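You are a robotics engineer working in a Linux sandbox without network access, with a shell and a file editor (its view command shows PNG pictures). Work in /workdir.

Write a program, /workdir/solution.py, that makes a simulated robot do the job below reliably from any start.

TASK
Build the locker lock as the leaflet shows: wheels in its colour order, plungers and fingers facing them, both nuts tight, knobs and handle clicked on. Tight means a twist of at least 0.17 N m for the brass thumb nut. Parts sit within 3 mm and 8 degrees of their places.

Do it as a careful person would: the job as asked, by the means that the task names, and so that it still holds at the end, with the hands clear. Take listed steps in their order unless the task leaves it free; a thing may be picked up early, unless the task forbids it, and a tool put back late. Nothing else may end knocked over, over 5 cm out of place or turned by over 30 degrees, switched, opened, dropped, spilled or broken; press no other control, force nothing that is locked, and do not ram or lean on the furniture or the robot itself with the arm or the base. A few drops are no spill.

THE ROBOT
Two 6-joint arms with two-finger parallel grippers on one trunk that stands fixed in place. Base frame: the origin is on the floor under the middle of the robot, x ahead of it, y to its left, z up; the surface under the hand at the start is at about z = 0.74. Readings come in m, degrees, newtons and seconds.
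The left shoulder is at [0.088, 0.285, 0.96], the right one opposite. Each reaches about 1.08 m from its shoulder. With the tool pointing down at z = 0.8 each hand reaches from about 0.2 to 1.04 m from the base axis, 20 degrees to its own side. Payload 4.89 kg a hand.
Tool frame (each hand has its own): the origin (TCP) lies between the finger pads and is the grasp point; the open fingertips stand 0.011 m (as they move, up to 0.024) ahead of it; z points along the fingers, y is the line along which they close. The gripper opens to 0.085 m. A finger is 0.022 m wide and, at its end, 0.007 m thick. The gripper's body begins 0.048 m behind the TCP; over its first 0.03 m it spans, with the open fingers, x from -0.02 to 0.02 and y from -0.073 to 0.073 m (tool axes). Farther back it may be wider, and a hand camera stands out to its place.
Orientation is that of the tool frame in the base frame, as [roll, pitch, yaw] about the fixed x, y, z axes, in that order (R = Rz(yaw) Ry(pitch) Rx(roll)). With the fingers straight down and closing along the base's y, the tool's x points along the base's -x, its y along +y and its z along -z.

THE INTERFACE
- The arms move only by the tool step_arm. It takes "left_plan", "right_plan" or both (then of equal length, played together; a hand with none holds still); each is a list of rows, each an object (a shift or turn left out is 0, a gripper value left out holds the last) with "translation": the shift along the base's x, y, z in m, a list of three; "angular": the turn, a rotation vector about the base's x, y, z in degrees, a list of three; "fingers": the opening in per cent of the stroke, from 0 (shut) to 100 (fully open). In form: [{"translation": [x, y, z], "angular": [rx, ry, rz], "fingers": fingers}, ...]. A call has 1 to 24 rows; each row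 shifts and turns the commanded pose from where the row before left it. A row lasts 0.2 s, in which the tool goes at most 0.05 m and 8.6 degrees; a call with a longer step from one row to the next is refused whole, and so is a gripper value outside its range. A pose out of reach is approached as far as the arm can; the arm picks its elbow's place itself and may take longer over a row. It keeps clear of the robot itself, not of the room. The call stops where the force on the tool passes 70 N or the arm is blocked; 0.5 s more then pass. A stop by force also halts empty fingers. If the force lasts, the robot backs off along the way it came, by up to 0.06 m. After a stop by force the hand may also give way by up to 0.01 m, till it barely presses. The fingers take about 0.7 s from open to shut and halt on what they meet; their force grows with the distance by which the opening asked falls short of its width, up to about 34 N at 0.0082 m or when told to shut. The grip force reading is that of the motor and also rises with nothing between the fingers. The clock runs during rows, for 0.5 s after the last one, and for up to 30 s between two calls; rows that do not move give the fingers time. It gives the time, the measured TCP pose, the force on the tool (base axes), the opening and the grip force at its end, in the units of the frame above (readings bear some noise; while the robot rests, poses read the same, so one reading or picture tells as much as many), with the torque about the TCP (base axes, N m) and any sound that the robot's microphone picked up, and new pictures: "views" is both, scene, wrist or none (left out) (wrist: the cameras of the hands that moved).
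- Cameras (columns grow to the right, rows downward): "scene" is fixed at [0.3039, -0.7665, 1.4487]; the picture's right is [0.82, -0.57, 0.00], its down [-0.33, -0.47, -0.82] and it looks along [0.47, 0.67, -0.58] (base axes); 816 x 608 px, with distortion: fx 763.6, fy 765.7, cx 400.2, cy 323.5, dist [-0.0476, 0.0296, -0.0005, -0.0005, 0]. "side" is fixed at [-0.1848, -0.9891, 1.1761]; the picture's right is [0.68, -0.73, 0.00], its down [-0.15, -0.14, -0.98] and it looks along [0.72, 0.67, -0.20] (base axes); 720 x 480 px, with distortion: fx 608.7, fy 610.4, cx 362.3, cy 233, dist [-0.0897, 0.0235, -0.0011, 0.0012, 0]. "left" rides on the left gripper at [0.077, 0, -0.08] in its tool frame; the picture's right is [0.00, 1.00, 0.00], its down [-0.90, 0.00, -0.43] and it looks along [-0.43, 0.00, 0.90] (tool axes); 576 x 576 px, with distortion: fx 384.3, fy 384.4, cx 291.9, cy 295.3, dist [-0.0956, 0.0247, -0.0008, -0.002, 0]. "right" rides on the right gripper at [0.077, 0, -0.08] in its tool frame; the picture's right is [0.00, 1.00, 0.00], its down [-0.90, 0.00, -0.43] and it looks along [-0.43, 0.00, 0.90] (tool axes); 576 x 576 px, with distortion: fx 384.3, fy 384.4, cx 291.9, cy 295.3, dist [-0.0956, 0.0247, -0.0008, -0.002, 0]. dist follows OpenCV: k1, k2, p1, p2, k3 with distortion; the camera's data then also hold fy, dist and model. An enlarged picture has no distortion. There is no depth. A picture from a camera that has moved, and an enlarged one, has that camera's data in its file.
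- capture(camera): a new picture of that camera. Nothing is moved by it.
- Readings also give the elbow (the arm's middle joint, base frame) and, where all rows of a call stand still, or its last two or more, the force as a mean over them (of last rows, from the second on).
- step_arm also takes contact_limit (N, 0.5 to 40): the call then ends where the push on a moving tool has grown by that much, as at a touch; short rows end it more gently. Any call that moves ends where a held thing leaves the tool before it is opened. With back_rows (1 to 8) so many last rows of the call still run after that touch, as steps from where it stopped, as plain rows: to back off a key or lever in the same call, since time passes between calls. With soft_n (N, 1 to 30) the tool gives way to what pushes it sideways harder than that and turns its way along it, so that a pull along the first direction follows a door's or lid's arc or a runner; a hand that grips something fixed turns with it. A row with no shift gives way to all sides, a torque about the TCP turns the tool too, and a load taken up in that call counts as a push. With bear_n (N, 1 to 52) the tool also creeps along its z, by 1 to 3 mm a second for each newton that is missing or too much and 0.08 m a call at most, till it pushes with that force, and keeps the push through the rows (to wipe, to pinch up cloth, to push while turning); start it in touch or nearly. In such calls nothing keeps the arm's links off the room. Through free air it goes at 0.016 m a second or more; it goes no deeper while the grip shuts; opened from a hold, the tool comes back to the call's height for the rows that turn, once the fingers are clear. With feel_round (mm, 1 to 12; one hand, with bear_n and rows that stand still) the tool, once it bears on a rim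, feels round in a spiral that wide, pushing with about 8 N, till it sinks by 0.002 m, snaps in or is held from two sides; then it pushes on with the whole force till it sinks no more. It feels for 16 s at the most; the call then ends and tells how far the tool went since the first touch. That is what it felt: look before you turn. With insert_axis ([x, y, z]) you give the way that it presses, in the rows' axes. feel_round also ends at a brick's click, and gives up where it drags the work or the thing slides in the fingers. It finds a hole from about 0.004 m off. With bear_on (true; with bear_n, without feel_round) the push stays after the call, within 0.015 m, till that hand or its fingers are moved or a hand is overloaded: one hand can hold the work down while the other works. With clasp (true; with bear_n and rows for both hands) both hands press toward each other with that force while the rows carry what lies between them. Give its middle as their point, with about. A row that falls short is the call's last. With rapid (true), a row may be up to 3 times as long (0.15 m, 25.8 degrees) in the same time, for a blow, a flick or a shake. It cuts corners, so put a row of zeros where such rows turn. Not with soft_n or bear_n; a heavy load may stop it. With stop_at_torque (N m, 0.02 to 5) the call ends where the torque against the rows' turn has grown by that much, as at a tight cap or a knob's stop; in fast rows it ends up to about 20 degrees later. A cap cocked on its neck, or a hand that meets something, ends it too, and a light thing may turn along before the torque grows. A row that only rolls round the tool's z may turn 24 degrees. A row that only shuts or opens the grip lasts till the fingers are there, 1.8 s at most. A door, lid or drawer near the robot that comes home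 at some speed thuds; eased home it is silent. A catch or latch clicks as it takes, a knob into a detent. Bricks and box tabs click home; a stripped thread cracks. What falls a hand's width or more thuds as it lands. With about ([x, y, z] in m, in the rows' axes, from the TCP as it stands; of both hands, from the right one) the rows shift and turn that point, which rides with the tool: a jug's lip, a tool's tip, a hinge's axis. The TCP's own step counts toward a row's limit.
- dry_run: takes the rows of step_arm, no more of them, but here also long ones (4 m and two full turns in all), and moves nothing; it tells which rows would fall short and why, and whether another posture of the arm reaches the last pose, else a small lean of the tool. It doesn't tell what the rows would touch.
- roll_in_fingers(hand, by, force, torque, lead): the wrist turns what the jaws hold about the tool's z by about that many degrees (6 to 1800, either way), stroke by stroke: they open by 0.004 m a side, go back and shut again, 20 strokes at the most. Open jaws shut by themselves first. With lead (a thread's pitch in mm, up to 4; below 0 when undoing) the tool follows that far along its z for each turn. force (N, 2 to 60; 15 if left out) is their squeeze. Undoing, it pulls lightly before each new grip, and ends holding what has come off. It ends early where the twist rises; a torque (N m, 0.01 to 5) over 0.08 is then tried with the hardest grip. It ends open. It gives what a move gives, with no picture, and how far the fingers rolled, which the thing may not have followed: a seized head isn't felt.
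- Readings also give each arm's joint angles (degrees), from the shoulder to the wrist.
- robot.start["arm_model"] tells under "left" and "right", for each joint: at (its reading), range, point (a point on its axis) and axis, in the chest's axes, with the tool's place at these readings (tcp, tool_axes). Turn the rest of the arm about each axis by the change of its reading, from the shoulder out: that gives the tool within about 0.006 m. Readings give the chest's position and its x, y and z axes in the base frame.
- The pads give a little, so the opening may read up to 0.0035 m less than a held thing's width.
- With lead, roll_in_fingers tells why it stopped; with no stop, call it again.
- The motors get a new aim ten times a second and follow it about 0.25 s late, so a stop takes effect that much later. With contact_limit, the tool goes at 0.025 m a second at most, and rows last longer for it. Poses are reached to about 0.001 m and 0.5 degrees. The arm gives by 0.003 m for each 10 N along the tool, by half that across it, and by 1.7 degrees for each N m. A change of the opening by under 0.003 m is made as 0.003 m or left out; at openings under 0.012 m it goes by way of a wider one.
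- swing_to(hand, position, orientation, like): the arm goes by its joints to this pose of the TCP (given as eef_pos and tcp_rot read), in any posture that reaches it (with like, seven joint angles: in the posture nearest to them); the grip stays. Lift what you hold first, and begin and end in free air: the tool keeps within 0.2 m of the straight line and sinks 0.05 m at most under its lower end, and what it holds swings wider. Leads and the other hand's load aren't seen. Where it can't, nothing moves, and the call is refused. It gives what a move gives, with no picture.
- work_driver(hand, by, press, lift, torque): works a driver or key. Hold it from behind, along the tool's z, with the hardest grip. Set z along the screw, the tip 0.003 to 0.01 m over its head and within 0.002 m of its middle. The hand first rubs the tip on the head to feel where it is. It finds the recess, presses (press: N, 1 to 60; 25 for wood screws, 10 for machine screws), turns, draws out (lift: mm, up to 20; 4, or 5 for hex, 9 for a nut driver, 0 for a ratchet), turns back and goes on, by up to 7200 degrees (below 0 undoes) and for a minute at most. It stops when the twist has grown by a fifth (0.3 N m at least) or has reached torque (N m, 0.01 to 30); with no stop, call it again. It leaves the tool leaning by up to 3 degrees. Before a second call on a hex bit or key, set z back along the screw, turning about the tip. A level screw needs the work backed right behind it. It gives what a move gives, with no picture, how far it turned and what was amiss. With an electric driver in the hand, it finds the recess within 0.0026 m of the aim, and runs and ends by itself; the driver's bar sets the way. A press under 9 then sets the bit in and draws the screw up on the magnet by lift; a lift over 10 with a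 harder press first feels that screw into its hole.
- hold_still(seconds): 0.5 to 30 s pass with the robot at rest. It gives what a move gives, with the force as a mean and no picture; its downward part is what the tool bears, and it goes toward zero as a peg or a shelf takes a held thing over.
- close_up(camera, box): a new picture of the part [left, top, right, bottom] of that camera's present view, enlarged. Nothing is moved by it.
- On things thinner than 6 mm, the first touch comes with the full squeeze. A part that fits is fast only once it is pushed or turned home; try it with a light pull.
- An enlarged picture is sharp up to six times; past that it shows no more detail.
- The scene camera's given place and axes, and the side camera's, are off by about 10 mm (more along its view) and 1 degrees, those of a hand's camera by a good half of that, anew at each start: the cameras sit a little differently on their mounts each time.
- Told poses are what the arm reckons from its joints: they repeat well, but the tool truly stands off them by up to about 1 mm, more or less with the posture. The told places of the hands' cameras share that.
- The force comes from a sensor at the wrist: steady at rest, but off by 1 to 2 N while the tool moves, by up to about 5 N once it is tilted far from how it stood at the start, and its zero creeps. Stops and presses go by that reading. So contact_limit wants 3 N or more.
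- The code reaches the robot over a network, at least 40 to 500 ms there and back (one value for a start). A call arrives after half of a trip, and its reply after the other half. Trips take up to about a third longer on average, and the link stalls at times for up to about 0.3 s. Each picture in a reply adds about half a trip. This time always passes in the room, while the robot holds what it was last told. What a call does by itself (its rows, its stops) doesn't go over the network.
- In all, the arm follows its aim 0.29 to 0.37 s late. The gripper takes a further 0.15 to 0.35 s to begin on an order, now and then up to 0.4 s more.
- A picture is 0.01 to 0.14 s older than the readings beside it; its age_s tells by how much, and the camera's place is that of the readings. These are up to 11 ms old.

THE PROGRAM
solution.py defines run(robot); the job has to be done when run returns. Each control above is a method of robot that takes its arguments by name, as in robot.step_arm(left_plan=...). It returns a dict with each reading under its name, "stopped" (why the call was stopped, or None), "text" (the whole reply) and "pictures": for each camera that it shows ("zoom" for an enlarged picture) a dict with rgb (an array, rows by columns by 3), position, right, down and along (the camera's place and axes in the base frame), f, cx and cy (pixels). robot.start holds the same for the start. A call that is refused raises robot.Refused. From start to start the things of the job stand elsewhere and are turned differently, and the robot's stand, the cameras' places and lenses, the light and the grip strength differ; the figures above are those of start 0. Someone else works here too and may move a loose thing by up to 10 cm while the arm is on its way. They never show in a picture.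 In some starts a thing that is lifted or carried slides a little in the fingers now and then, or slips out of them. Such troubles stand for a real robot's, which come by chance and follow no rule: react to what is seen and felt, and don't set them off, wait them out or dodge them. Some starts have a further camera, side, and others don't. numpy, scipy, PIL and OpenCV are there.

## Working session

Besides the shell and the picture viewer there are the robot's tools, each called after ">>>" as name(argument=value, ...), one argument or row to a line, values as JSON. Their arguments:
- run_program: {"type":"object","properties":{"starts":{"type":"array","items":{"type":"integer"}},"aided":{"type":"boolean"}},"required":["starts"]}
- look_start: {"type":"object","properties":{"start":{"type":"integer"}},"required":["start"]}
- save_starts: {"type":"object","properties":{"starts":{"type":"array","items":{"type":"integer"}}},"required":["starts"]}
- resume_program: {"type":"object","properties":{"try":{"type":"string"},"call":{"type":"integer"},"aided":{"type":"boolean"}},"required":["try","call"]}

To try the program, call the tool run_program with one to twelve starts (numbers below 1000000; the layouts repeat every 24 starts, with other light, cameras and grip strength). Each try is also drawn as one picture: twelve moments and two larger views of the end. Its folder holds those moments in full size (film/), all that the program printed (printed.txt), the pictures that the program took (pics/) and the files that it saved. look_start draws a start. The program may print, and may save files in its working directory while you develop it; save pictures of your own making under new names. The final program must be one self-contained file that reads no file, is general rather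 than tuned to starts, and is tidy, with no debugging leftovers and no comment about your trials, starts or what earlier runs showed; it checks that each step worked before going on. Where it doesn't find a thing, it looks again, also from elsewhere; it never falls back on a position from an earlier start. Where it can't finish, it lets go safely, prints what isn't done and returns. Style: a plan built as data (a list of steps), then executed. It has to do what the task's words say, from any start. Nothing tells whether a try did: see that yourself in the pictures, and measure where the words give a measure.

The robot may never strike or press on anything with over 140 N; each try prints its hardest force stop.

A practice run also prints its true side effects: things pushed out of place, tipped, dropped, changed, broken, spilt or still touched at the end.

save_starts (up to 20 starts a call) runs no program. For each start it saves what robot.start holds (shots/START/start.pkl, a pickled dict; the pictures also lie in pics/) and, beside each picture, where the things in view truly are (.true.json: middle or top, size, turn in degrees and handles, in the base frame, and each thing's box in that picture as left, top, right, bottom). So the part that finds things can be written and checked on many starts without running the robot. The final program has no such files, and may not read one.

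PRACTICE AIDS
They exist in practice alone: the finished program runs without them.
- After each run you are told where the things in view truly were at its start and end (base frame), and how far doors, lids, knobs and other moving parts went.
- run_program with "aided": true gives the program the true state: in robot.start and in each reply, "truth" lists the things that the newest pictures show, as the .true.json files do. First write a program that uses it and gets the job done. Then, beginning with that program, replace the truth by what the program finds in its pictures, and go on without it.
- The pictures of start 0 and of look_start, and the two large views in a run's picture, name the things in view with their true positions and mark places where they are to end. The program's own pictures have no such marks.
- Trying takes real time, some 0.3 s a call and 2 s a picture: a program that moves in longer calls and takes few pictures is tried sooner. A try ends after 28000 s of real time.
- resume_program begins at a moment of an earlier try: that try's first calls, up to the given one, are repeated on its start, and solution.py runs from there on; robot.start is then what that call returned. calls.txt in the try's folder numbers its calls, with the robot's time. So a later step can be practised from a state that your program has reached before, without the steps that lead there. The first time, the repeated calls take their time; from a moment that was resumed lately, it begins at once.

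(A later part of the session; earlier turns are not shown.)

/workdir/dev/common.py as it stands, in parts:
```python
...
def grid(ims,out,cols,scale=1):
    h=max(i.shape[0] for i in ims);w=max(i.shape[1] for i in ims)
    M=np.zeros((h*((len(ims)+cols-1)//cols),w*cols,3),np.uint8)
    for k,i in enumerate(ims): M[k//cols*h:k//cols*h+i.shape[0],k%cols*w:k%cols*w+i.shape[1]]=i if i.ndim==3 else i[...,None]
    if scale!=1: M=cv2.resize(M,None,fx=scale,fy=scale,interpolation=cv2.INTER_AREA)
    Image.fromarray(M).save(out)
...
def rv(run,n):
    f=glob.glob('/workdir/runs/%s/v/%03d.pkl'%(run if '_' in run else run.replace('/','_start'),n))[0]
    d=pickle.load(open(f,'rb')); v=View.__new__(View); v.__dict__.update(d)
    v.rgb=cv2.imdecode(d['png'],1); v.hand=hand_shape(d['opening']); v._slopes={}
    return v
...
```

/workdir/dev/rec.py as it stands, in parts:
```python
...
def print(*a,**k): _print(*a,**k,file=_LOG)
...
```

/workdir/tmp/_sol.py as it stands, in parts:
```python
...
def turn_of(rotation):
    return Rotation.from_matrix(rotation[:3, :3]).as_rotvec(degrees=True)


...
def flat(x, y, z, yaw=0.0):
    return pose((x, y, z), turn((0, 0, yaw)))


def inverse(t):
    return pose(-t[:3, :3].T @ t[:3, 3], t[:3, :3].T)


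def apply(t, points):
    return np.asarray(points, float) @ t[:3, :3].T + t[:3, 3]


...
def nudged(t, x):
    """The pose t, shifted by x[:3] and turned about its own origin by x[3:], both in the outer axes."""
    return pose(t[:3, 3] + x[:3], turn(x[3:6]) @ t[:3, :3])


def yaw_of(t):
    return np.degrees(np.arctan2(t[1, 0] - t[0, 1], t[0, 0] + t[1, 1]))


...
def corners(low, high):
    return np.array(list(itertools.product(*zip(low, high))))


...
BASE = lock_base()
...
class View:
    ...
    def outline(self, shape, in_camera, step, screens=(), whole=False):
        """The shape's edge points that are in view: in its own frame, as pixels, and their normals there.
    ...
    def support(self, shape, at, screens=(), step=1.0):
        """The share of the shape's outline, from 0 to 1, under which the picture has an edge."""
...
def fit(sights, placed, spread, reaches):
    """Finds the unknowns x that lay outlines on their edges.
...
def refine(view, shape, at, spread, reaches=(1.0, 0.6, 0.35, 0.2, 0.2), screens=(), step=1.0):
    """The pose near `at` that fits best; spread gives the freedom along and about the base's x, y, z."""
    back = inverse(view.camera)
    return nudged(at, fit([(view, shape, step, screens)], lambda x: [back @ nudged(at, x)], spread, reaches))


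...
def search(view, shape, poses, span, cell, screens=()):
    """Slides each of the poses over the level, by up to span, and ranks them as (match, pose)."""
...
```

```bash
cd /workdir && cat dev/common.py dev/rec.py dev/build.sh dev/x1.py dev/d1.py tmp/mont.py
```

```text
import sys,json,glob,os,pickle
import numpy as np, cv2
from PIL import Image
np.set_printoptions(precision=2,suppress=True,linewidth=200)
def load_src(pat='*'):
    g={'__name__':'sol'}
    import types
    m=types.ModuleType('sol'); sys.modules['sol']=m
    src=''.join(open(f).read() for f in sorted(glob.glob('/workdir/src/[a-z]_%s.py'%pat)))
    open('/workdir/tmp/_sol.py','w').write(src)
    exec(compile(src,'/workdir/tmp/_sol.py','exec'),m.__dict__)
    return m
S=load_src()
globals().update({k:v for k,v in S.__dict__.items() if not k.startswith('__')})
def pic(f):
    j=json.load(open(f[:-4]+'.json')); j['rgb']=np.array(Image.open(f).convert('RGB')); return j
def draw(view,items,img=None,step=1.0,screens=(),gain=1.3,col=(0,255,0)):
    img=np.clip(view.rgb*gain,0,255).astype(np.uint8) if img is None else img
    for shape,at in items:
        _,uv,n=view.outline(shape,inverse(view.camera)@at,step,screens)
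        for u,v in np.round(uv).astype(int): img[v,u]=col
    return img
def grid(ims,out,cols,scale=1):
    h=max(i.shape[0] for i in ims);w=max(i.shape[1] for i in ims)
    M=np.zeros((h*((len(ims)+cols-1)//cols),w*cols,3),np.uint8)
    for k,i in enumerate(ims): M[k//cols*h:k//cols*h+i.shape[0],k%cols*w:k%cols*w+i.shape[1]]=i if i.ndim==3 else i[...,None]
    if scale!=1: M=cv2.resize(M,None,fx=scale,fy=scale,interpolation=cv2.INTER_AREA)
    Image.fromarray(M).save(out)
def tri(obs):
    A=np.zeros((3,3));b=np.zeros(3)
    for v,uv in obs:
        o=v.camera[:3,3]; d=v.camera[:3,:3]@np.linalg.inv(v.k)@[uv[0],uv[1],1]; d/=np.linalg.norm(d)
        M=np.eye(3)-np.outer(d,d);A+=M;b+=M@o
    return np.linalg.solve(A,b)
def rv(run,n):
    f=glob.glob('/workdir/runs/%s/v/%03d.pkl'%(run if '_' in run else run.replace('/','_start'),n))[0]
    d=pickle.load(open(f,'rb')); v=View.__new__(View); v.__dict__.update(d)
    v.rgb=cv2.imdecode(d['png'],1); v.hand=hand_shape(d['opening']); v._slopes={}
    return v
def truth(s):
    return json.load(open('/workdir/shots/%d/pics/000_scene.true.json'%(s%24)))['things']

# ---- dev recorder
import pickle as _pk, time as _tm, os as _os, sys as _sys
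_N=[0]
_look=Arm.look
def _rec_look(self,points=None):
    v=_look(self,points)
    _os.makedirs('v',exist_ok=True); _N[0]+=1; v.number=_N[0]
    d={k:x for k,x in v.__dict__.items() if k not in('hand','rgb')}
    d['png']=cv2.imencode('.png',v.rgb,[cv2.IMWRITE_PNG_COMPRESSION,1])[1]; d['opening']=self.opening; d['arm']=self.name; d['by']=_sys._getframe(1).f_code.co_name
    _pk.dump(d,open('v/%03d.pkl'%_N[0],'wb'))
    _LOG.write('   view %d by %s\n'%(_N[0],d['by']))
    return v
Arm.look=_rec_look
_LOG=open('log.txt','w',buffering=1)
class _Rec:
    def __init__(s,r): s._r=r; s.start=r.start; s.Refused=r.Refused; s.n=0; s.t0=_tm.time()
    def __getattr__(s,name):
        f=getattr(s._r,name)
        def g(**kw):
            t=_tm.time(); r=f(**kw); s.n+=1
            hs=[h for h in('left','right') if h+'_plan' in kw or kw.get('hand')==h]
            o={k:(len(v) if 'plan' in k else v) for k,v in kw.items()}
            _LOG.write('#%d %.0f+%.1f %s %s t=%s'%(s.n,t-s.t0,_tm.time()-t,name,o,r.get('clock')))
            for h in hs: _LOG.write(' %s %s F%s M%s w%.1f/%s'%([round(x*1000,1) for x in r[h+'_eef_pos']],r[h+'_tcp_rot'],r[h+'_ft_force'],r[h+'_moment'],1000*r[h+'_grip_width'],r[h+'_finger_force']))
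            extra=[l for l in r['text'].split('\n') if not l.startswith(('left_','right_','clock','chest','left joints','right joints')) and 'times; it has' not in l]
            _LOG.write(' %s\n'%(' | '.join(extra)))
            return r
        return g
_print=print
def print(*a,**k): _print(*a,**k,file=_LOG)
np.set_printoptions(precision=2,suppress=True,linewidth=200)
_run=run
def run(robot): _run(_Rec(robot))
#!/bin/bash
# build.sh [extra.py ...] : dev build with recorder ; build.sh final : plain
cd /workdir
if [ "$1" = final ]; then cat src/[a-z]_*.py > solution.py; else cat src/[a-z]_*.py "$@" dev/rec.py > solution.py; fi
python3 -m py_compile solution.py && wc -l solution.py

def run(robot):
    L,R=Arm(robot,'left'),Arm(robot,'right')
    def cam(a,c,R_): return pose(np.array(c)-R_@a.on_tool[:3,3],R_)
    for a,o,poses in ((R,L,[((590,-330,1100),0,0),((770,-330,1100),0,15),((770,-40,1100),0,15),((600,-20,1110),0,0)]),(L,R,[((580,350,1100),20,0),((770,340,1100),20,15),((770,110,1100),0,15),((600,110,1110),0,0)])):
        o.move(o.rest)
        for c,yaw,lean in poses:
            a.move(cam(a,c,tool_axes(yaw,lean,0)));a.look()
        b=bearing(np.array([850,40,0])-a.shoulder)
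        ax=tool_axes(b+120,14,b)
        T=pose(np.array([850,40,760])-150*ax[:,2],ax)
        a.move(T,idle=2);a.look();print(a.posture(T),a.reading('joint angles'))
        for k in range(2): a.roll(120);a.look();print(a.posture(a.tool),a.reading('joint angles'))
from common import *
import time
ims=[]
for s in (27,33,39,40):
    for n in (2,3,8,9):
        v=rv('006/%d'%s,n); im=v.rgb.copy()
        m=v.shadow([(v.hand,v.tool)],2.0); im[cv2.Canny(m*255,10,20)>0]=(255,0,0)
        if n==3:
            t=time.time();v4=rv('006/%d'%s,4)
            r=search(v4,BASE,[flat(850,30,740,y) for y in np.arange(-120,-59,2.)],200,4.0)
            print(s,'base',time.time()-t,[(round(m,2),T[:2,3],round(yaw_of(T))) for m,T in r[:2]],r[8][0])
            B=refine(v4,BASE,r[0][1],[9,9,9,1,1,5],(4,3,2,1.5,1),step=2);print(B[:3,3],yaw_of(B),v4.support(BASE,B),time.time()-t)
            r=search(v,COVER,[flat(950,-150,754,y) for y in np.arange(-120,-59,2.)],200,3.0)
            print(s,'cover',[(round(m,2),T[:2,3],round(yaw_of(T))) for m,T in r[:2]],r[8][0])
            draw(v,[(BASE,B),(COVER,r[0][1])],im,step=2)
        ims.append(im)
grid(ims,'/workdir/tmp/m1.png',4,.8)
import sys
from PIL import Image
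def mont(files,out,cols,scale=1.0):
    ims=[Image.open(f).convert('RGB') for f in files]
    if scale<0: ims=[i.rotate(180) for i in ims]; scale=-scale
    ims=[i.resize((int(i.width*scale),int(i.height*scale)),Image.LANCZOS) for i in ims]
    w=max(i.width for i in ims);h=max(i.height for i in ims)
    rows=(len(ims)+cols-1)//cols
    M=Image.new('RGB',(w*cols,h*rows))
    for k,i in enumerate(ims): M.paste(i,((k%cols)*w,(k//cols)*h))
    M.save(out)
if __name__=='__main__':
    mont(sys.argv[4:],sys.argv[1],int(sys.argv[2]),float(sys.argv[3]))
```

View /workdir/start0/pics/000_scene.png

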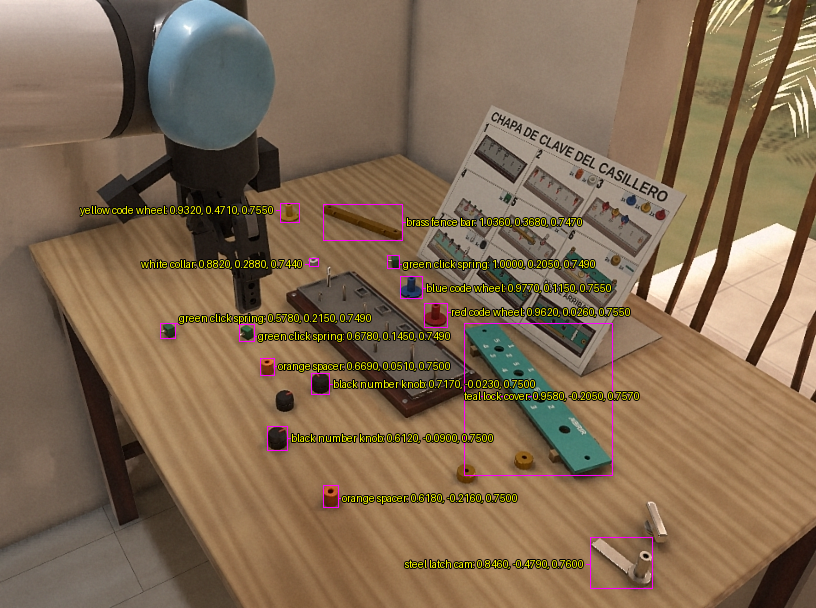

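View /workdir/tmp/m1.png

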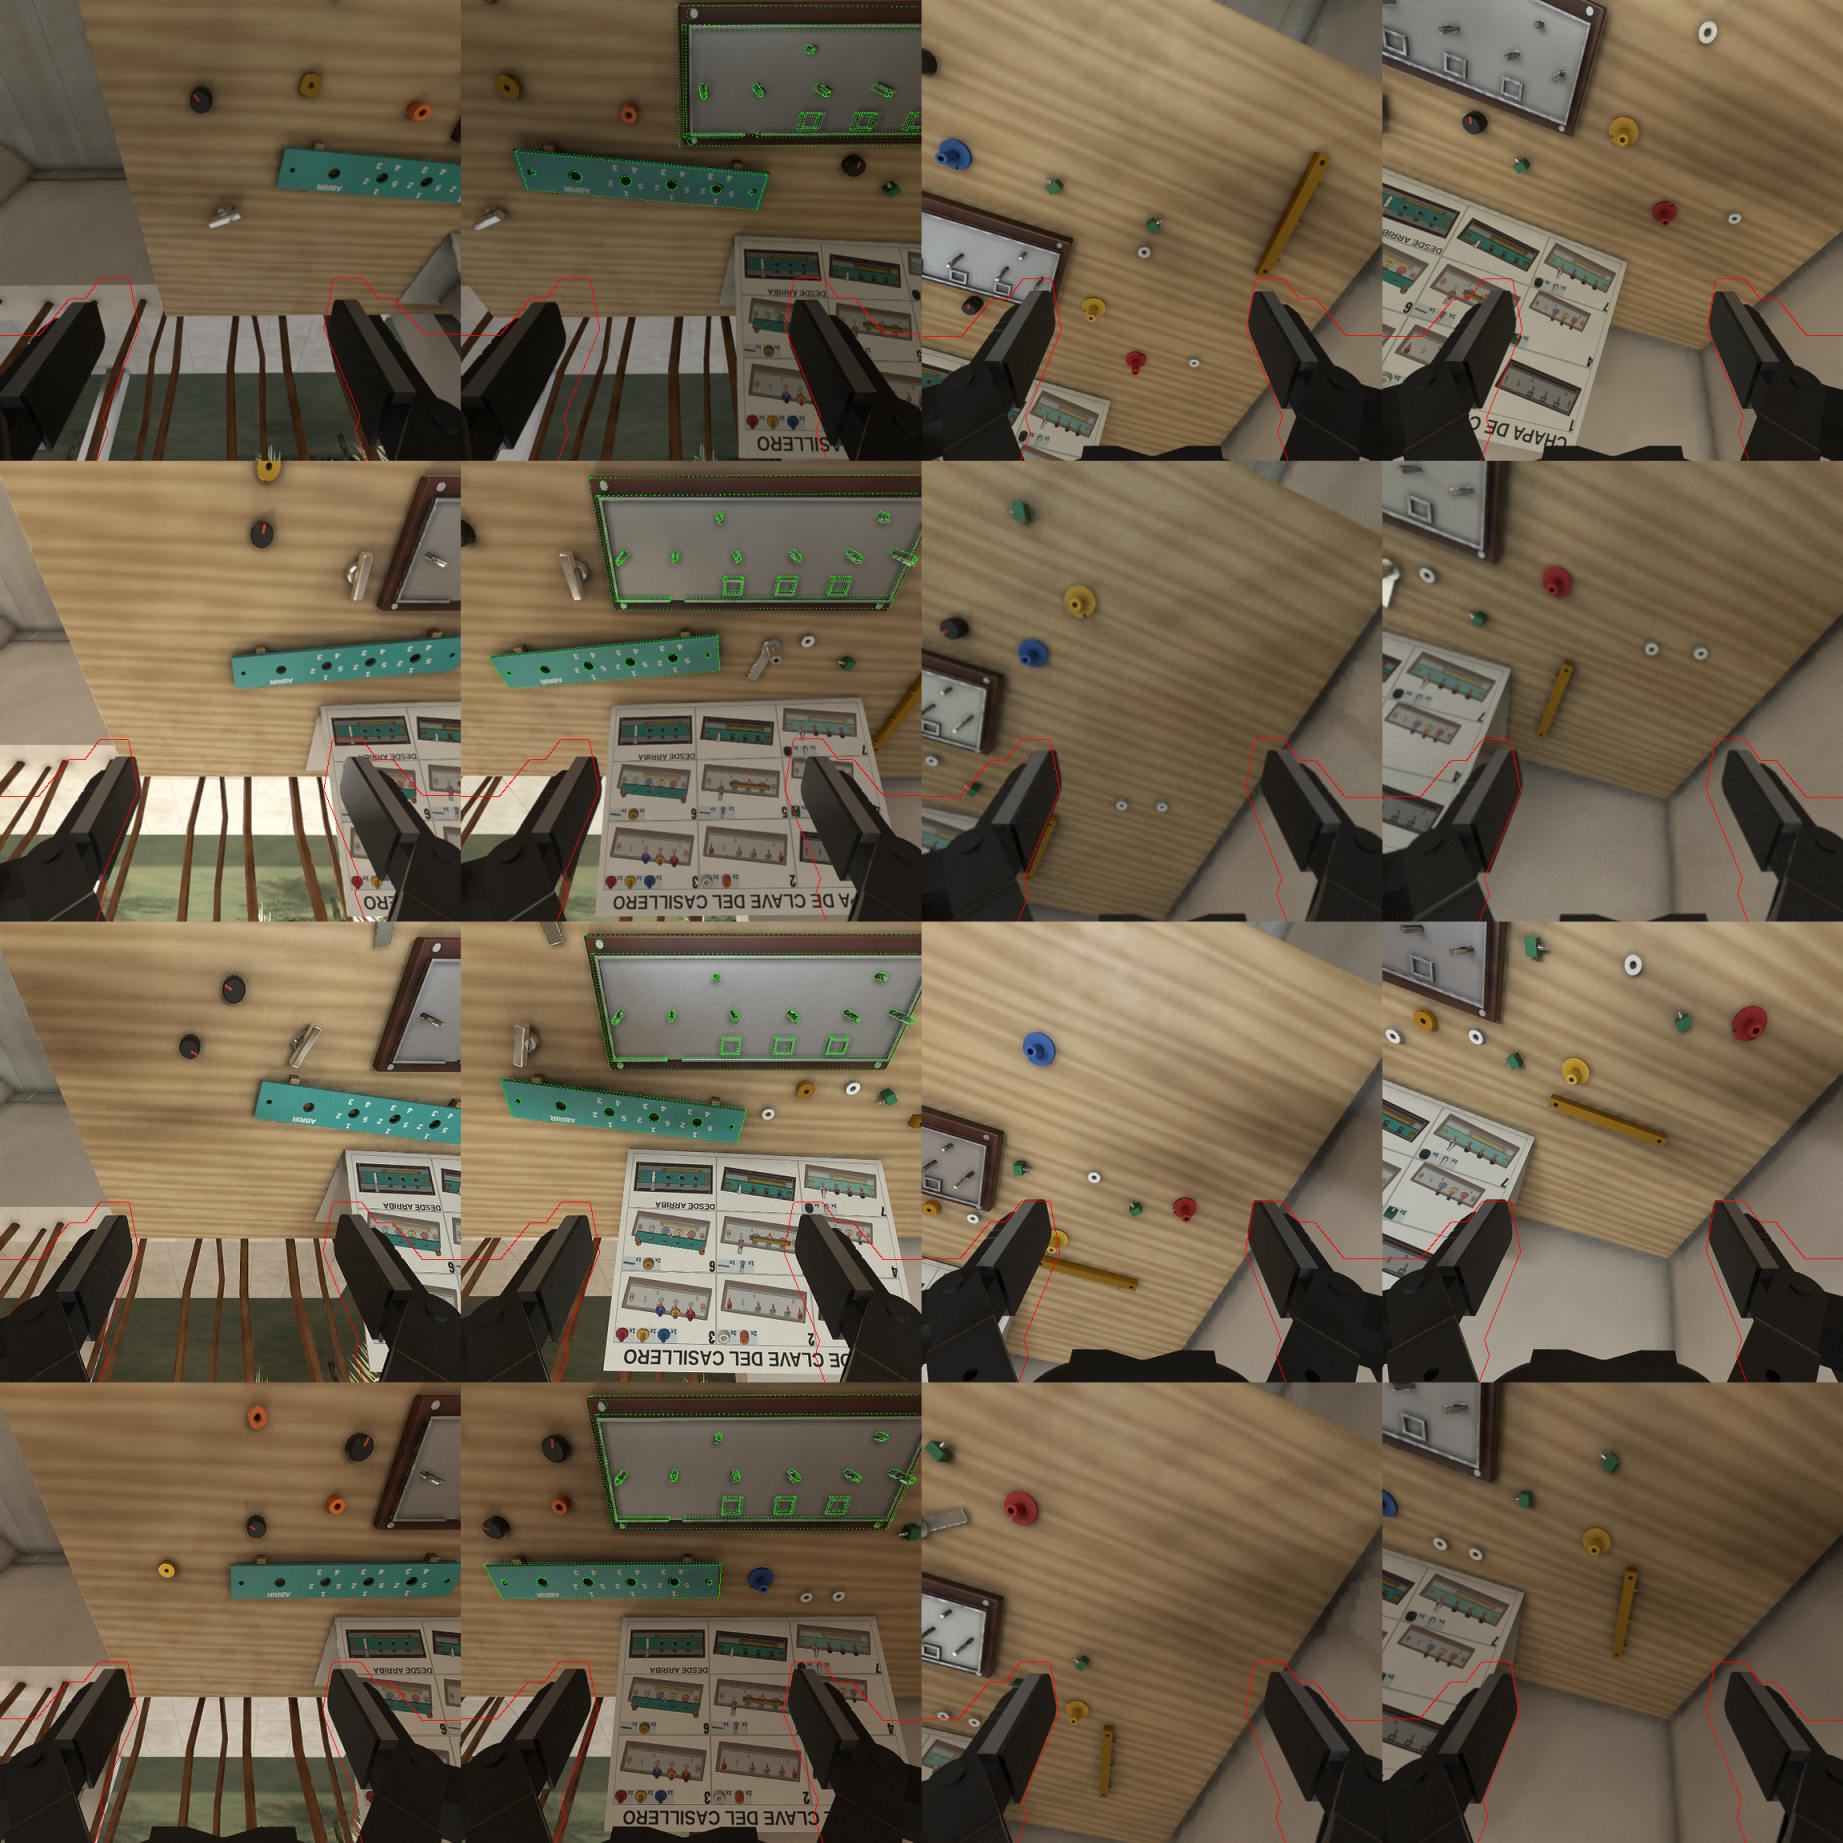

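```bash
cd /workdir && ls tmp runs/005_start24 runs/005_start24/pics | head -120; cat shots/0/pics/000_scene.true.json | head -c 3000; cat runs/006_start27/log.txt | head -30
```

```text
runs/005_start24:
calls.txt
film
film.png
pics
printed.txt
solution.py

runs/005_start24/pics:
000_left.json
000_left.png
000_right.json
000_right.png
000_scene.json
000_scene.png
000_side.json
000_side.png
001_left.json
001_left.png
001_right.json
001_right.png
002_left.json
002_left.png
002_right.json
002_right.png
003_left.json
003_left.png
003_right.json
003_right.png
005_left.json
005_left.png
005_right.json
005_right.png
022_right.json
022_right.png
023_zoom.json
023_zoom.png
024_zoom.json
024_zoom.png
025_zoom.json
025_zoom.png
026_right.json
026_right.png
028_zoom.json
028_zoom.png
029_zoom.json
029_zoom.png
030_zoom.json
030_zoom.png
031_right.json
031_right.png
032_zoom.json
032_zoom.png
033_zoom.json
033_zoom.png
034_zoom.json
034_zoom.png
037_right.json
037_right.png
038_zoom.json
038_zoom.png
039_zoom.json
039_zoom.png
040_zoom.json
040_zoom.png
044_zoom.json
044_zoom.png
046_zoom.json
046_zoom.png
049_zoom.json
049_zoom.png
051_zoom.json
051_zoom.png
054_zoom.json
054_zoom.png
056_zoom.json
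056_zoom.png
059_zoom.json
059_zoom.png
061_zoom.json
061_zoom.png
064_zoom.json
064_zoom.png
066_zoom.json
066_zoom.png
069_zoom.json
069_zoom.png
070_zoom.json
070_zoom.png
071_zoom.json
071_zoom.png
073_zoom.json
073_zoom.png
074_zoom.json
074_zoom.png
075_zoom.json
075_zoom.png
078_right.json
078_right.png
079_right.json
079_right.png
080_right.json
080_right.png
082_right.json
082_right.png
084_zoom.json
084_zoom.png
087_zoom.json
087_zoom.png
089_zoom.json
089_zoom.png
092_zoom.json
092_zoom.png
094_zoom.json
094_zoom.png
097_zoom.json
097_zoom.png
099_zoom.json
099_zoom.png
102_zoom.json
{"time_s": 0.0, "things": [{"name": "white collar", "centre": [0.735, 0.241, 0.744], "size": [0.018, 0.018, 0.009], "yaw": -50.0, "tilt": 0, "foot_top_z": [0.74, 0.749]}, {"name": "red code wheel", "centre": [0.962, 0.026, 0.755], "size": [0.038, 0.038, 0.03], "yaw": -15.0, "tilt": 0, "foot_top_z": [0.74, 0.77], "box": [424, 303, 447, 327]}, {"name": "green click spring", "centre": [0.578, 0.215, 0.749], "size": [0.016, 0.021, 0.018], "yaw": -82.0, "tilt": 0, "foot_top_z": [0.74, 0.758], "box": [160, 323, 175, 338]}, {"name": "white collar", "centre": [0.882, 0.288, 0.744], "size": [0.018, 0.018, 0.009], "yaw": 13.0, "tilt": 0, "foot_top_z": [0.74, 0.749], "box": [309, 258, 318, 266]}, {"name": "yellow code wheel", "centre": [0.932, 0.471, 0.755], "size": [0.038, 0.038, 0.03], "yaw": 73.0, "tilt": 0, "foot_top_z": [0.74, 0.77], "box": [280, 203, 299, 222]}, {"name": "green click spring", "centre": [0.678, 0.145, 0.749], "size": [0.016, 0.021, 0.018], "yaw": -75.0, "tilt": 0, "foot_top_z": [0.74, 0.758], "box": [239, 324, 254, 341]}, {"name": "white collar", "centre": [0.786, 0.337, 0.744], "size": [0.018, 0.018, 0.009], "yaw": 170.0, "tilt": 0, "foot_top_z": [0.74, 0.749]}, {"name":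 "blue code wheel", "centre": [0.977, 0.115, 0.755], "size": [0.038, 0.038, 0.03], "yaw": 93.0, "tilt": 0, "foot_top_z": [0.74, 0.77], "box": [400, 276, 422, 298]}, {"name": "green click spring", "centre": [1.0, 0.205, 0.749], "size": [0.016, 0.021, 0.018], "yaw": -115.0, "tilt": 0, "foot_top_z": [0.74, 0.758], "box": [387, 255, 399, 268]}, {"name": "brass fence bar", "centre": [1.036, 0.368, 0.747], "size": [0.184, 0.022, 0.014], "yaw": 110.0, "tilt": 0, "foot_top_z": [0.74, 0.754], "box": [323, 204, 402, 240]}, {"name": "steel latch cam", "centre": [0.846, -0.479, 0.76], "size": [0.026, 0.074, 0.039], "yaw": 4.0, "tilt": 0, "foot_top_z": [0.74, 0.779], "box": [590, 537, 652, 588]}, {"name": "orange spacer", "centre": [0.669, 0.051, 0.75], "size": [0.018, 0.018, 0.02], "yaw": -67.0, "tilt": 0, "foot_top_z": [0.74, 0.76], "box": [260, 358, 274, 375]}, {"name": "orange spacer", "centre": [0.618, -0.216, 0.75], "size": [0.018, 0.018, 0.02], "yaw": 5.0, "tilt": 0, "foot_top_z": [0.74, 0.76], "box": [323, 485, 338, 507]}, {"name": "teal lock cover", "centre": [0.958, -0.205, 0.757], "size": [0.326, 0.056, 0.006], "yaw": -104.0, "tilt": 0, "foot_top_z": [0.754, 0.76], "box": [464, 323, 612, 475]}, {"name": "black number knob", "centre": [0.717, -0.023, 0.75], "size": [0.026, 0.026, 0.02], "yaw": 3.0, "tilt": 0, "foot_top_z": [0.74, 0.76], "box": [311, 373, 329, 394]}, {"name": "black number knob", "centre": [0.612, -0.09, 0.75], "size": [0.026, 0.026, 0.02], "yaw": -93.0, "tilt": 0, "foot_top_z": [0.74, 0.76], "box": [267, 426, 287, 450]}]}#1 0+1.9 step_arm {'left_plan': 5} t=1.7 [429.6, 399.6, 999.4] [-179.9, 0.1, 180.0] F[-0.5, -0.7, 0.1] M[0.09, -0.08, 0.0] w85.1/0.1 
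#2 2+1.8 step_arm {'right_plan': 6} t=3.7 [666.9, -330.1, 1019.4] [179.9, -0.1, 179.9] F[-0.3, -0.1, -0.5] M[-0.01, -0.05, 0.0] w85.1/0.0 
#3 4+1.8 close_up {'camera': 'right', 'box': [0, 0, 576, 576]} t=None 
   view 1 by run
#4 5+1.8 step_arm {'right_plan': 6} t=6.0 [864.2, -329.3, 1042.6] [180.0, 15.2, -179.9] F[0.6, -0.1, -0.1] M[0.04, 0.07, 0.0] w85.1/0.1 
#5 7+2.5 close_up {'camera': 'right', 'box': [0, 0, 576, 576]} t=None 
   view 2 by run
#6 10+2.7 step_arm {'right_plan': 8} t=8.5 [864.3, -39.5, 1041.7] [-179.9, 15.1, -179.9] F[0.4, 0.1, 0.0] M[0.0, 0.04, -0.01] w85.1/0.0 
#7 13+1.6 close_up {'camera': 'right', 'box': [0, 0, 576, 576]} t=None 
   view 3 by run
#8 14+2.3 step_arm {'right_plan': 6} t=10.6 [676.0, -20.2, 1029.8] [-180.0, -0.3, 180.0] F[0.6, -0.3, 0.1] M[0.03, 0.09, 0.01] w85.1/0.1 
#9 17+1.7 close_up {'camera': 'right', 'box': [0, 0, 576, 576]} t=None 
   view 4 by run
#10 18+5.7 step_arm {'right_plan': 21} t=15.7 [819.2, 21.6, 906.0] [-167.9, -6.8, -30.6] F[0.7, -0.1, -0.2] M[0.04, 0.08, 0.0] w85.1/0.1 
#11 24+2.7 close_up {'camera': 'right', 'box': [0, 0, 576, 576]} t=None 
   view 5 by run
Posture(slack=np.float64(88.80223628715612), roll=np.float64(129.1386287863748), joints=array([[ 392.41, -293.68,  959.8 ],
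       [ 724.83, -167.46, 1116.47],
       [ 768.04,   -7.71, 1140.36]])) [  20.8   51.9    0.    53.6  119.1   87.7 -129.1]
#12 27+2.4 step_arm {'right_plan': 7} t=18.1 [819.2, 21.5, 906.0] [180.0, 13.6, -150.0] F[0.8, -0.2, -0.5] M[0.05, 0.09, 0.0] w85.1/0.0 
#13 29+1.7 close_up {'camera': 'right', 'box': [0, 0, 576, 576]} t=None 
   view 6 by run
Posture(slack=np.float64(86.64733419168624), roll=np.float64(8.95061459251332), joints=array([[ 393.28, -293.33,  959.8 ],
       [ 726.57, -166.75, 1117.99],
       [ 769.92,   -6.95, 1141.21]])) [ 20.8  52.    0.   53.3 118.7  87.9  -8.9]
#14 31+2.3 step_arm {'right_plan': 7} t=20.4 [819.1, 21.4, 906.0] [168.0, -6.4, 90.9] F[1.0, -0.2, -0.1] M[0.03, 0.14, 0.02] w85.1/0.1 
#15 33+1.5 close_up {'camera': 'right', 'box': [0, 0, 576, 576]} t=None 
   view 7 by run
Posture(slack=np.float64(86.66406796003207), roll=np.float64(-110.87700873918374), joints=array([[ 393.07, -292.77,  959.8 ],
       [ 726.13, -165.64, 1117.96],
```

```bash
cd /workdir && ls tmp; cat runs/003_start0/calls.txt | head -40; cat runs/004_start24/calls.txt | head -20
```

```text
P1.pkl
_sol.py
m1.png
m2.png
mont.py
1 3.6 s step_arm
2 3.8 s close_up
3 3.9 s close_up
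4 4.0 s close_up
5 4.2 s close_up
6 4.3 s close_up
7 4.4 s close_up
8 4.6 s close_up
9 6.7 s step_arm
10 8.5 s step_arm
11 8.6 s close_up
12 8.7 s close_up
13 8.9 s close_up
14 12.2 s step_arm
15 12.3 s close_up
1 1.7 s step_arm
2 3.5 s step_arm
```

```bash
cd /workdir && ls runs/003_start0/pics | grep png; python3 tmp/mont.py tmp/m2.png 2 1 runs/003_start0/pics/002_zoom.png runs/003_start0/pics/003_zoom.png runs/003_start0/pics/004_zoom.png runs/003_start0/pics/005_zoom.png
```

```text
000_left.png
000_right.png
000_scene.png
000_side.png
001_right.png
002_zoom.png
003_zoom.png
004_zoom.png
005_zoom.png
006_zoom.png
007_zoom.png
008_zoom.png
009_right.png
011_right.png
012_zoom.png
013_zoom.png
014_zoom.png
015_right.png
017_zoom.png
```

View /workdir/tmp/m2.png

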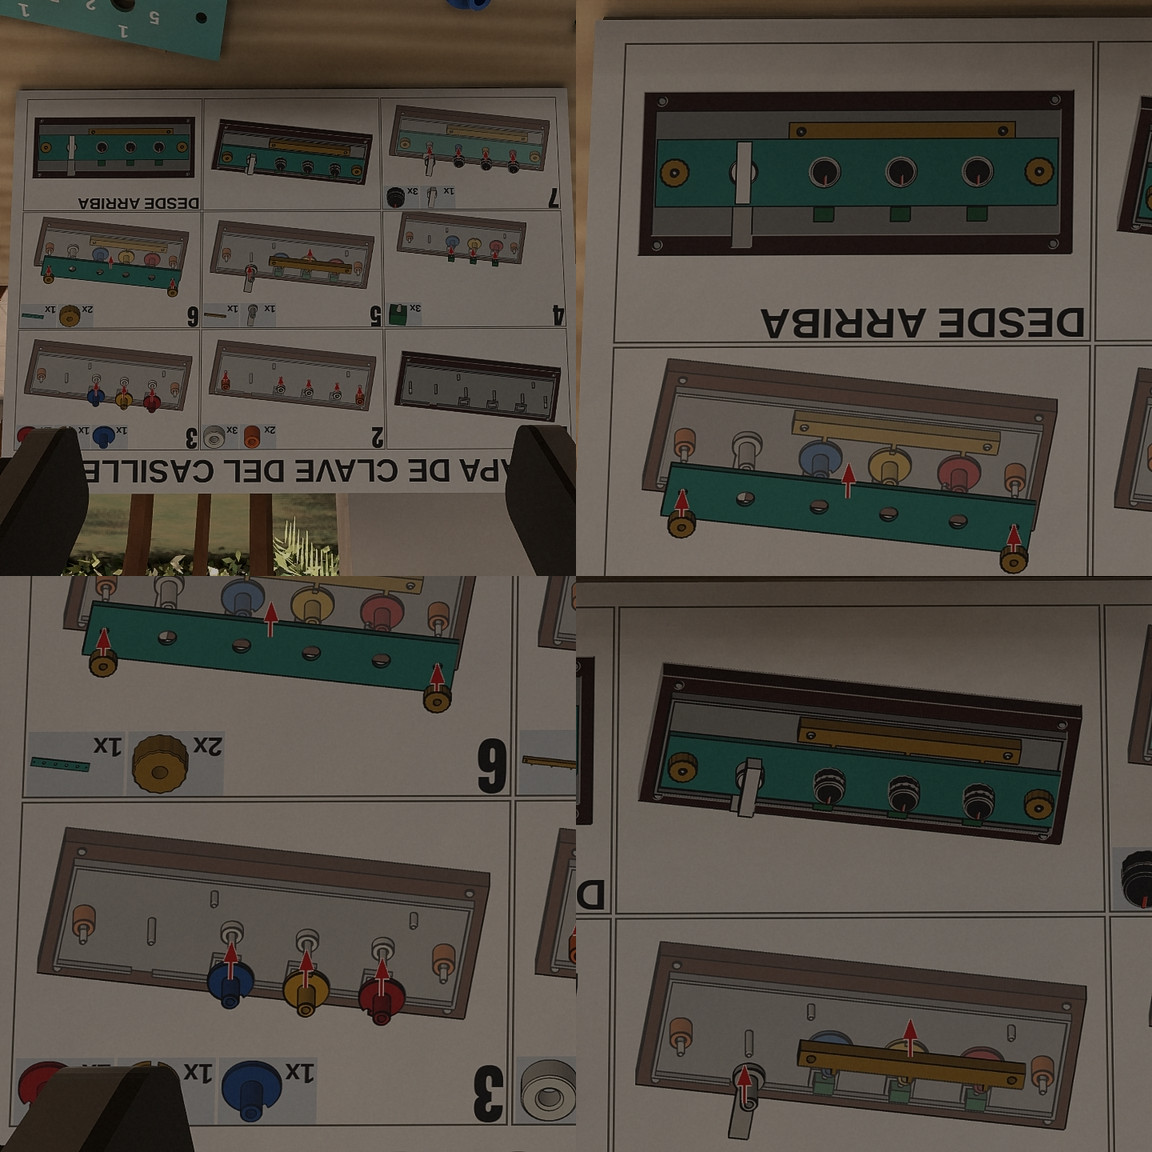

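```bash
cd /workdir && cat > dev/d2.py <<'EOF'
from common import *
import time
from scipy.optimize import least_squares
def sight_base(view,near):
    poses=[nudged(near,np.array([0,0,z,0,0,a])) for z in (-8,-4,0,4,8) for a in (-2,-1,0,1,2)]
    m,at=search(view,BASE,poses,20,2.0)[0]
    at=refine(view,BASE,at,[5,5,5,1,1,2],(2,1.5,1,0.7,0.5),step=2)
    return m,at
ims=[]
for s in (27,33,39,40):
    v4=rv('006/%d'%s,4)
    B=search(v4,BASE,[flat(850,30,740,y) for y in np.arange(-120,-59,2.)],200,4.0)[0][1]
    for ns in ((4,5,6,7),(11,12,13,14)):
        t=time.time()
        vs=[rv('006/%d'%s,n) for n in ns]
        ats=[]
        for v in vs:
            m,at=sight_base(v,B); ats.append(at); print('   ',round(m,2),at[:3,3],turn_of(at),round(v.support(BASE,at),2))
        marks=corners(BASE.low,BASE.high)
        def placed(x): return [inverse(v.told@nudged(np.eye(4),x[:6]))@nudged(B,x[6:]) for v in vs]
        spread=np.array([5,5,5,1,1,1,20,20,0.01,0.05,0.05,5])
        f=lambda x:np.r_[np.concatenate([(apply(p,marks)-apply(inverse(v.camera)@a,marks)).ravel() for p,v,a in zip(placed(x),vs,ats)]),x/spread]
        x0=least_squares(f,np.zeros(12),loss='soft_l1').x
        sp=spread.copy();sp[8]=0
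        x=x0+fit([(v,BASE,1.5,()) for v in vs],lambda x:placed(x0+x),sp,(1,.7,.5,.4))
        print(s,ns,x0,'\n                 ',x,[round(v.support(BASE,v.camera@p),2) for v,p in zip(vs,placed(x))],nudged(B,x[6:])[:3,3],yaw_of(nudged(B,x[6:])),time.time()-t)
EOF
cd dev && python3 d2.py
```

```text
    0.42 [842.25 123.27 749.93] [ -0.38   0.05 -89.62] 0.83
    0.42 [857.62 134.51 747.84] [  2.06  -1.8  -89.62] 0.8
    0.42 [847.07 119.66 748.4 ] [ -0.57  -0.22 -89.72] 0.81
    0.28 [841.08 133.75 749.34] [  0.47   0.39 -89.46] 0.89
27 (4, 5, 6, 7) [ 7.99 -1.75 10.96 -0.55 -0.17  0.35  0.68 11.98  0.    0.   -0.02  0.05] 
                  [ 6.34 -1.22 11.21 -0.41  0.09  0.64  1.15 11.62  0.    0.04 -0.11 -0.14] [0.85, 0.83, 0.82, 0.89] [851.15 129.62 740.  ] -90.13938140623014 2.816318988800049
    0.41 [851.79 126.86 734.79] [  0.03  -0.35 -90.49] 0.87
    0.47 [852.1  134.37 731.2 ] [ -1.21   1.26 -90.57] 0.76
    0.37 [853.21 127.11 736.43] [ -0.13   0.21 -90.51] 0.85
    0.32 [851.41 129.77 735.58] [ -0.48   1.17 -91.37] 0.8
27 (11, 12, 13, 14) [-0.59 -0.5  -5.68 -0.12  0.45 -0.66 -0.35 12.55  0.   -0.01  0.02  0.13] 
                  [ 0.07 -1.05 -5.29 -0.24  0.35 -0.36  0.28 11.94  0.    0.04 -0.06  0.04] [0.86, 0.85, 0.86, 0.88] [850.28 129.94 740.  ] -89.9634217869044 2.669469118118286
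    0.47 [850.89  33.93 736.83] [  0.38  -0.15 -90.04] 0.87
    0.38 [849.13  27.96 736.98] [ -0.64  -0.38 -89.37] 0.77
    0.5 [848.71  35.11 735.14] [  0.3   -0.34 -89.97] 0.74
    0.42 [854.24  31.86 739.1 ] [  0.67   0.05 -90.05] 0.78
33 (4, 5, 6, 7) [-3.6   1.1  -2.74 -0.09  0.01 -0.66  4.07 -2.78 -0.   -0.06 -0.02 -1.3 ] 
                  [-3.95  0.8  -2.1  -0.12  0.07 -1.24  3.66 -2.28 -0.   -0.18 -0.1  -0.93] [0.87, 0.84, 0.73, 0.77] [849.66  31.72 740.  ] -88.93112308907897 2.8538153171539307
    0.48 [847.57  30.58 736.38] [ -0.27  -0.91 -90.47] 0.83
    0.35 [847.32  29.81 731.18] [ -0.12   0.62 -90.27] 0.7
    0.49 [850.75  32.55 735.62] [  0.39   0.25 -90.21] 0.83
    0.46 [853.4   27.83 735.19] [  0.29  -1.48 -90.48] 0.79
33 (11, 12, 13, 14) [-3.26  4.45 -4.82  0.33  0.21 -0.94  3.13 -3.7  -0.   -0.25 -0.01 -1.42] 
                  [-2.06  3.5  -4.08  0.15 -0.06 -1.03  3.7  -3.95 -0.   -0.33 -0.07 -1.44] [0.83, 0.78, 0.82, 0.78] [849.7   30.05 740.  ] -89.4426151531477 2.7591233253479004
    0.47 [849.17  28.77 739.81] [  0.04  -0.64 -90.08] 0.88
    0.43 [849.1   28.16 740.25] [ -0.63   0.31 -90.06] 0.79
    0.43 [853.61  31.36 735.29] [  1.36  -0.48 -89.35] 0.79
    0.44 [849.7   29.67 738.92] [  1.14  -0.44 -89.83] 0.83
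39 (4, 5, 6, 7) [ 0.16 -0.19 -0.82 -0.12 -0.04 -0.15 -0.48 -0.95  0.   -0.02 -0.03  0.21] 
                  [-1.49 -0.37 -0.08 -0.04  0.36  0.3  -0.53 -0.12  0.   -0.   -0.1  -0.2 ] [0.88, 0.86, 0.82, 0.85] [849.47  29.88 740.  ] -90.20165615597062 2.8056418895721436
    0.48 [843.88  29.57 732.91] [  0.26   0.44 -90.09] 0.85
    0.38 [851.7  25.2 735.3] [ -0.4   -0.09 -90.23] 0.85
    0.53 [846.83  30.14 733.24] [  0.36   0.45 -89.99] 0.82
    0.5 [853.49  31.82 734.44] [  0.04  -0.66 -90.08] 0.84
39 (11, 12, 13, 14) [ 2.67  5.05 -3.64 -0.26 -0.37 -0.38 -0.74 -0.23  0.   -0.04 -0.01  0.08] 
                  [ 3.05  4.56 -3.74 -0.35 -0.42 -0.42 -0.61 -0.27  0.   -0.1  -0.03  0.09] [0.85, 0.86, 0.82, 0.84] [849.39  29.73 740.  ] -89.90741493764355 2.797203779220581
    0.47 [848.83  31.33 736.  ] [  0.8   -0.32 -89.6 ] 0.85
    0.39 [852.66  31.81 734.08] [ -1.01   0.55 -89.07] 0.77
    0.45 [851.09  29.81 730.78] [  0.71   0.13 -88.95] 0.72
    0.4 [850.6   31.39 736.35] [  0.48  -0.61 -89.72] 0.84
40 (4, 5, 6, 7) [ 3.61  6.34 -4.91  0.54 -0.6   0.21  3.74  0.13  0.   -0.01  0.    0.2 ] 
                  [ 4.3   6.44 -6.22  0.55 -0.72 -0.1   3.69  0.28  0.   -0.04  0.06  0.47] [0.86, 0.78, 0.77, 0.78] [849.69  30.28 740.  ] -89.5327124968825 2.7496914863586426
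    0.5 [844.82  33.15 738.32] [  0.51   0.27 -89.1 ] 0.88
    0.36 [848.13  25.28 742.3 ] [ -0.17  -0.92 -89.62] 0.82
    0.54 [845.92  33.7  740.9 ] [ -0.65   0.52 -89.67] 0.83
    0.44 [854.96  31.29 741.95] [  1.19  -0.03 -89.27] 0.86
40 (11, 12, 13, 14) [-2.22  0.18  2.98 -0.79  0.    0.52  3.9  -0.04  0.    0.08 -0.03  0.08] 
                  [-2.43  0.16  3.32 -0.78  0.05  0.52  3.99 -0.16  0.   -0.01 -0.1   0.05] [0.88, 0.83, 0.83, 0.85] [849.99  29.84 740.  ] -89.95426135168891 2.9753129482269287
```

```bash
cd /workdir/dev && cat > d3.py <<'EOF'
from common import *
import time
ims=[]
for s in (27,33,39,40):
    v4=rv('006/%d'%s,4)
    B=search(v4,BASE,[flat(850,30,740,y) for y in np.arange(-120,-59,2.)],200,4.0)[0][1]
    for ns in ((4,5,6,7),(11,12,13,14)):
        t=time.time()
        vs=[rv('006/%d'%s,n) for n in ns]
        def placed(x): return [inverse(v.told@nudged(np.eye(4),x[:6]))@nudged(B,x[6:]) for v in vs]
        sp=np.array([5,5,5,1,1,1,20,20,0,0.05,0.05,5])
        for rs in ((8,8,6,6,4,4,3,3,2,2,1.5,1.5,1,1,.7,.7,.5,.5),(8,8,6,6,4,4,3,3,2,2,2,2,2,2,1.5,1.5,1.5,1.5,1,1,1,1,1,1,.7,.7,.7,.7,.5,.5,.5,.5)):
            x=fit([(v,BASE,1.5,()) for v in vs],placed,sp,rs)
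            print(s,ns,x,[round(v.support(BASE,v.camera@p),2) for v,p in zip(vs,placed(x))],nudged(B,x[6:])[:3,3],round(yaw_of(nudged(B,x[6:])),2),round(time.time()-t))
        if s in (33,):
            for v,p in list(zip(vs,placed(x)))[2:3]:
                im=cv2.resize(v.rgb,None,fx=2,fy=2,interpolation=cv2.INTER_CUBIC)
                _,uv,n=v.outline(BASE,p,1.5)
                for u,w in np.round(uv*2+.5).astype(int): im[w,u]=(0,255,0)
                ims.append(im[200:900])
grid(ims,'/workdir/tmp/m1.png',1)
EOF
python3 d3.py
```

```text
27 (4, 5, 6, 7) [ 5.8  -0.92 11.07 -0.35  0.2   0.76  1.3  11.59  0.    0.01 -0.1  -0.24] [0.85, 0.83, 0.82, 0.89] [851.3  129.59 740.  ] -90.24 2
27 (4, 5, 6, 7) [ 5.8  -0.92 11.08 -0.35  0.2   0.76  1.29 11.6   0.    0.01 -0.1  -0.24] [0.85, 0.83, 0.82, 0.89] [851.29 129.6  740.  ] -90.24 5
27 (11, 12, 13, 14) [ 0.05 -1.06 -5.3  -0.25  0.35 -0.35  0.3  11.94  0.    0.04 -0.07  0.03] [0.86, 0.85, 0.86, 0.88] [850.3  129.94 740.  ] -89.97 2
27 (11, 12, 13, 14) [ 0.05 -1.06 -5.3  -0.24  0.35 -0.35  0.3  11.94  0.    0.04 -0.07  0.03] [0.86, 0.85, 0.86, 0.88] [850.3  129.94 740.  ] -89.97 5
33 (4, 5, 6, 7) [-3.78 -2.13 -2.07 -0.4   0.07  0.15  4.49 -3.5   0.    0.1  -0.12 -2.23] [0.87, 0.83, 0.83, 0.85] [850.49  30.5  740.  ] -90.23 2
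33 (4, 5, 6, 7) [-3.79 -2.13 -2.06 -0.4   0.07  0.15  4.49 -3.49  0.    0.1  -0.12 -2.23] [0.87, 0.83, 0.83, 0.85] [850.49  30.51 740.  ] -90.23 5
33 (11, 12, 13, 14) [-4.54  1.03 -2.07 -0.31  0.52 -0.04  3.62 -3.86  0.    0.   -0.06 -2.09] [0.84, 0.79, 0.83, 0.84] [849.62  30.14 740.  ] -90.09 2
33 (11, 12, 13, 14) [-4.55  1.02 -2.06 -0.31  0.52 -0.03  3.62 -3.86  0.    0.   -0.06 -2.09] [0.84, 0.79, 0.83, 0.84] [849.62  30.14 740.  ] -90.09 6
39 (4, 5, 6, 7) [-1.58 -0.36 -0.05 -0.04  0.38  0.33 -0.54 -0.12  0.    0.01 -0.07 -0.23] [0.88, 0.85, 0.82, 0.85] [849.46  29.88 740.  ] -90.23 2
39 (4, 5, 6, 7) [-1.58 -0.35 -0.05 -0.03  0.38  0.34 -0.55 -0.12  0.    0.01 -0.07 -0.23] [0.88, 0.85, 0.82, 0.85] [849.45  29.88 740.  ] -90.23 5
39 (11, 12, 13, 14) [ 3.03  4.57 -3.76 -0.34 -0.42 -0.41 -0.6  -0.27  0.   -0.09 -0.02  0.09] [0.85, 0.86, 0.82, 0.84] [849.4   29.73 740.  ] -89.91 2
39 (11, 12, 13, 14) [ 3.02  4.56 -3.76 -0.35 -0.42 -0.41 -0.61 -0.27  0.   -0.08 -0.02  0.09] [0.85, 0.86, 0.82, 0.84] [849.39  29.73 740.  ] -89.91 6
40 (4, 5, 6, 7) [ 1.97  1.83 -3.07 -0.11 -0.35  0.31  4.27  0.22  0.   -0.   -0.06 -0.09] [0.86, 0.84, 0.82, 0.85] [850.27  30.22 740.  ] -90.09 2
40 (4, 5, 6, 7) [ 1.97  1.83 -3.07 -0.11 -0.35  0.31  4.27  0.22  0.   -0.   -0.06 -0.09] [0.86, 0.84, 0.82, 0.85] [850.27  30.22 740.  ] -90.09 5
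40 (11, 12, 13, 14) [-2.37  0.16  3.35 -0.78  0.04  0.5   3.98 -0.17  0.   -0.05 -0.08  0.05] [0.88, 0.83, 0.83, 0.85] [849.98  29.83 740.  ] -89.95 2
40 (11, 12, 13, 14) [-2.37  0.16  3.35 -0.78  0.04  0.5   3.98 -0.17  0.   -0.05 -0.08  0.05] [0.88, 0.83, 0.83, 0.85] [849.98  29.83 740.  ] -89.95 6
```

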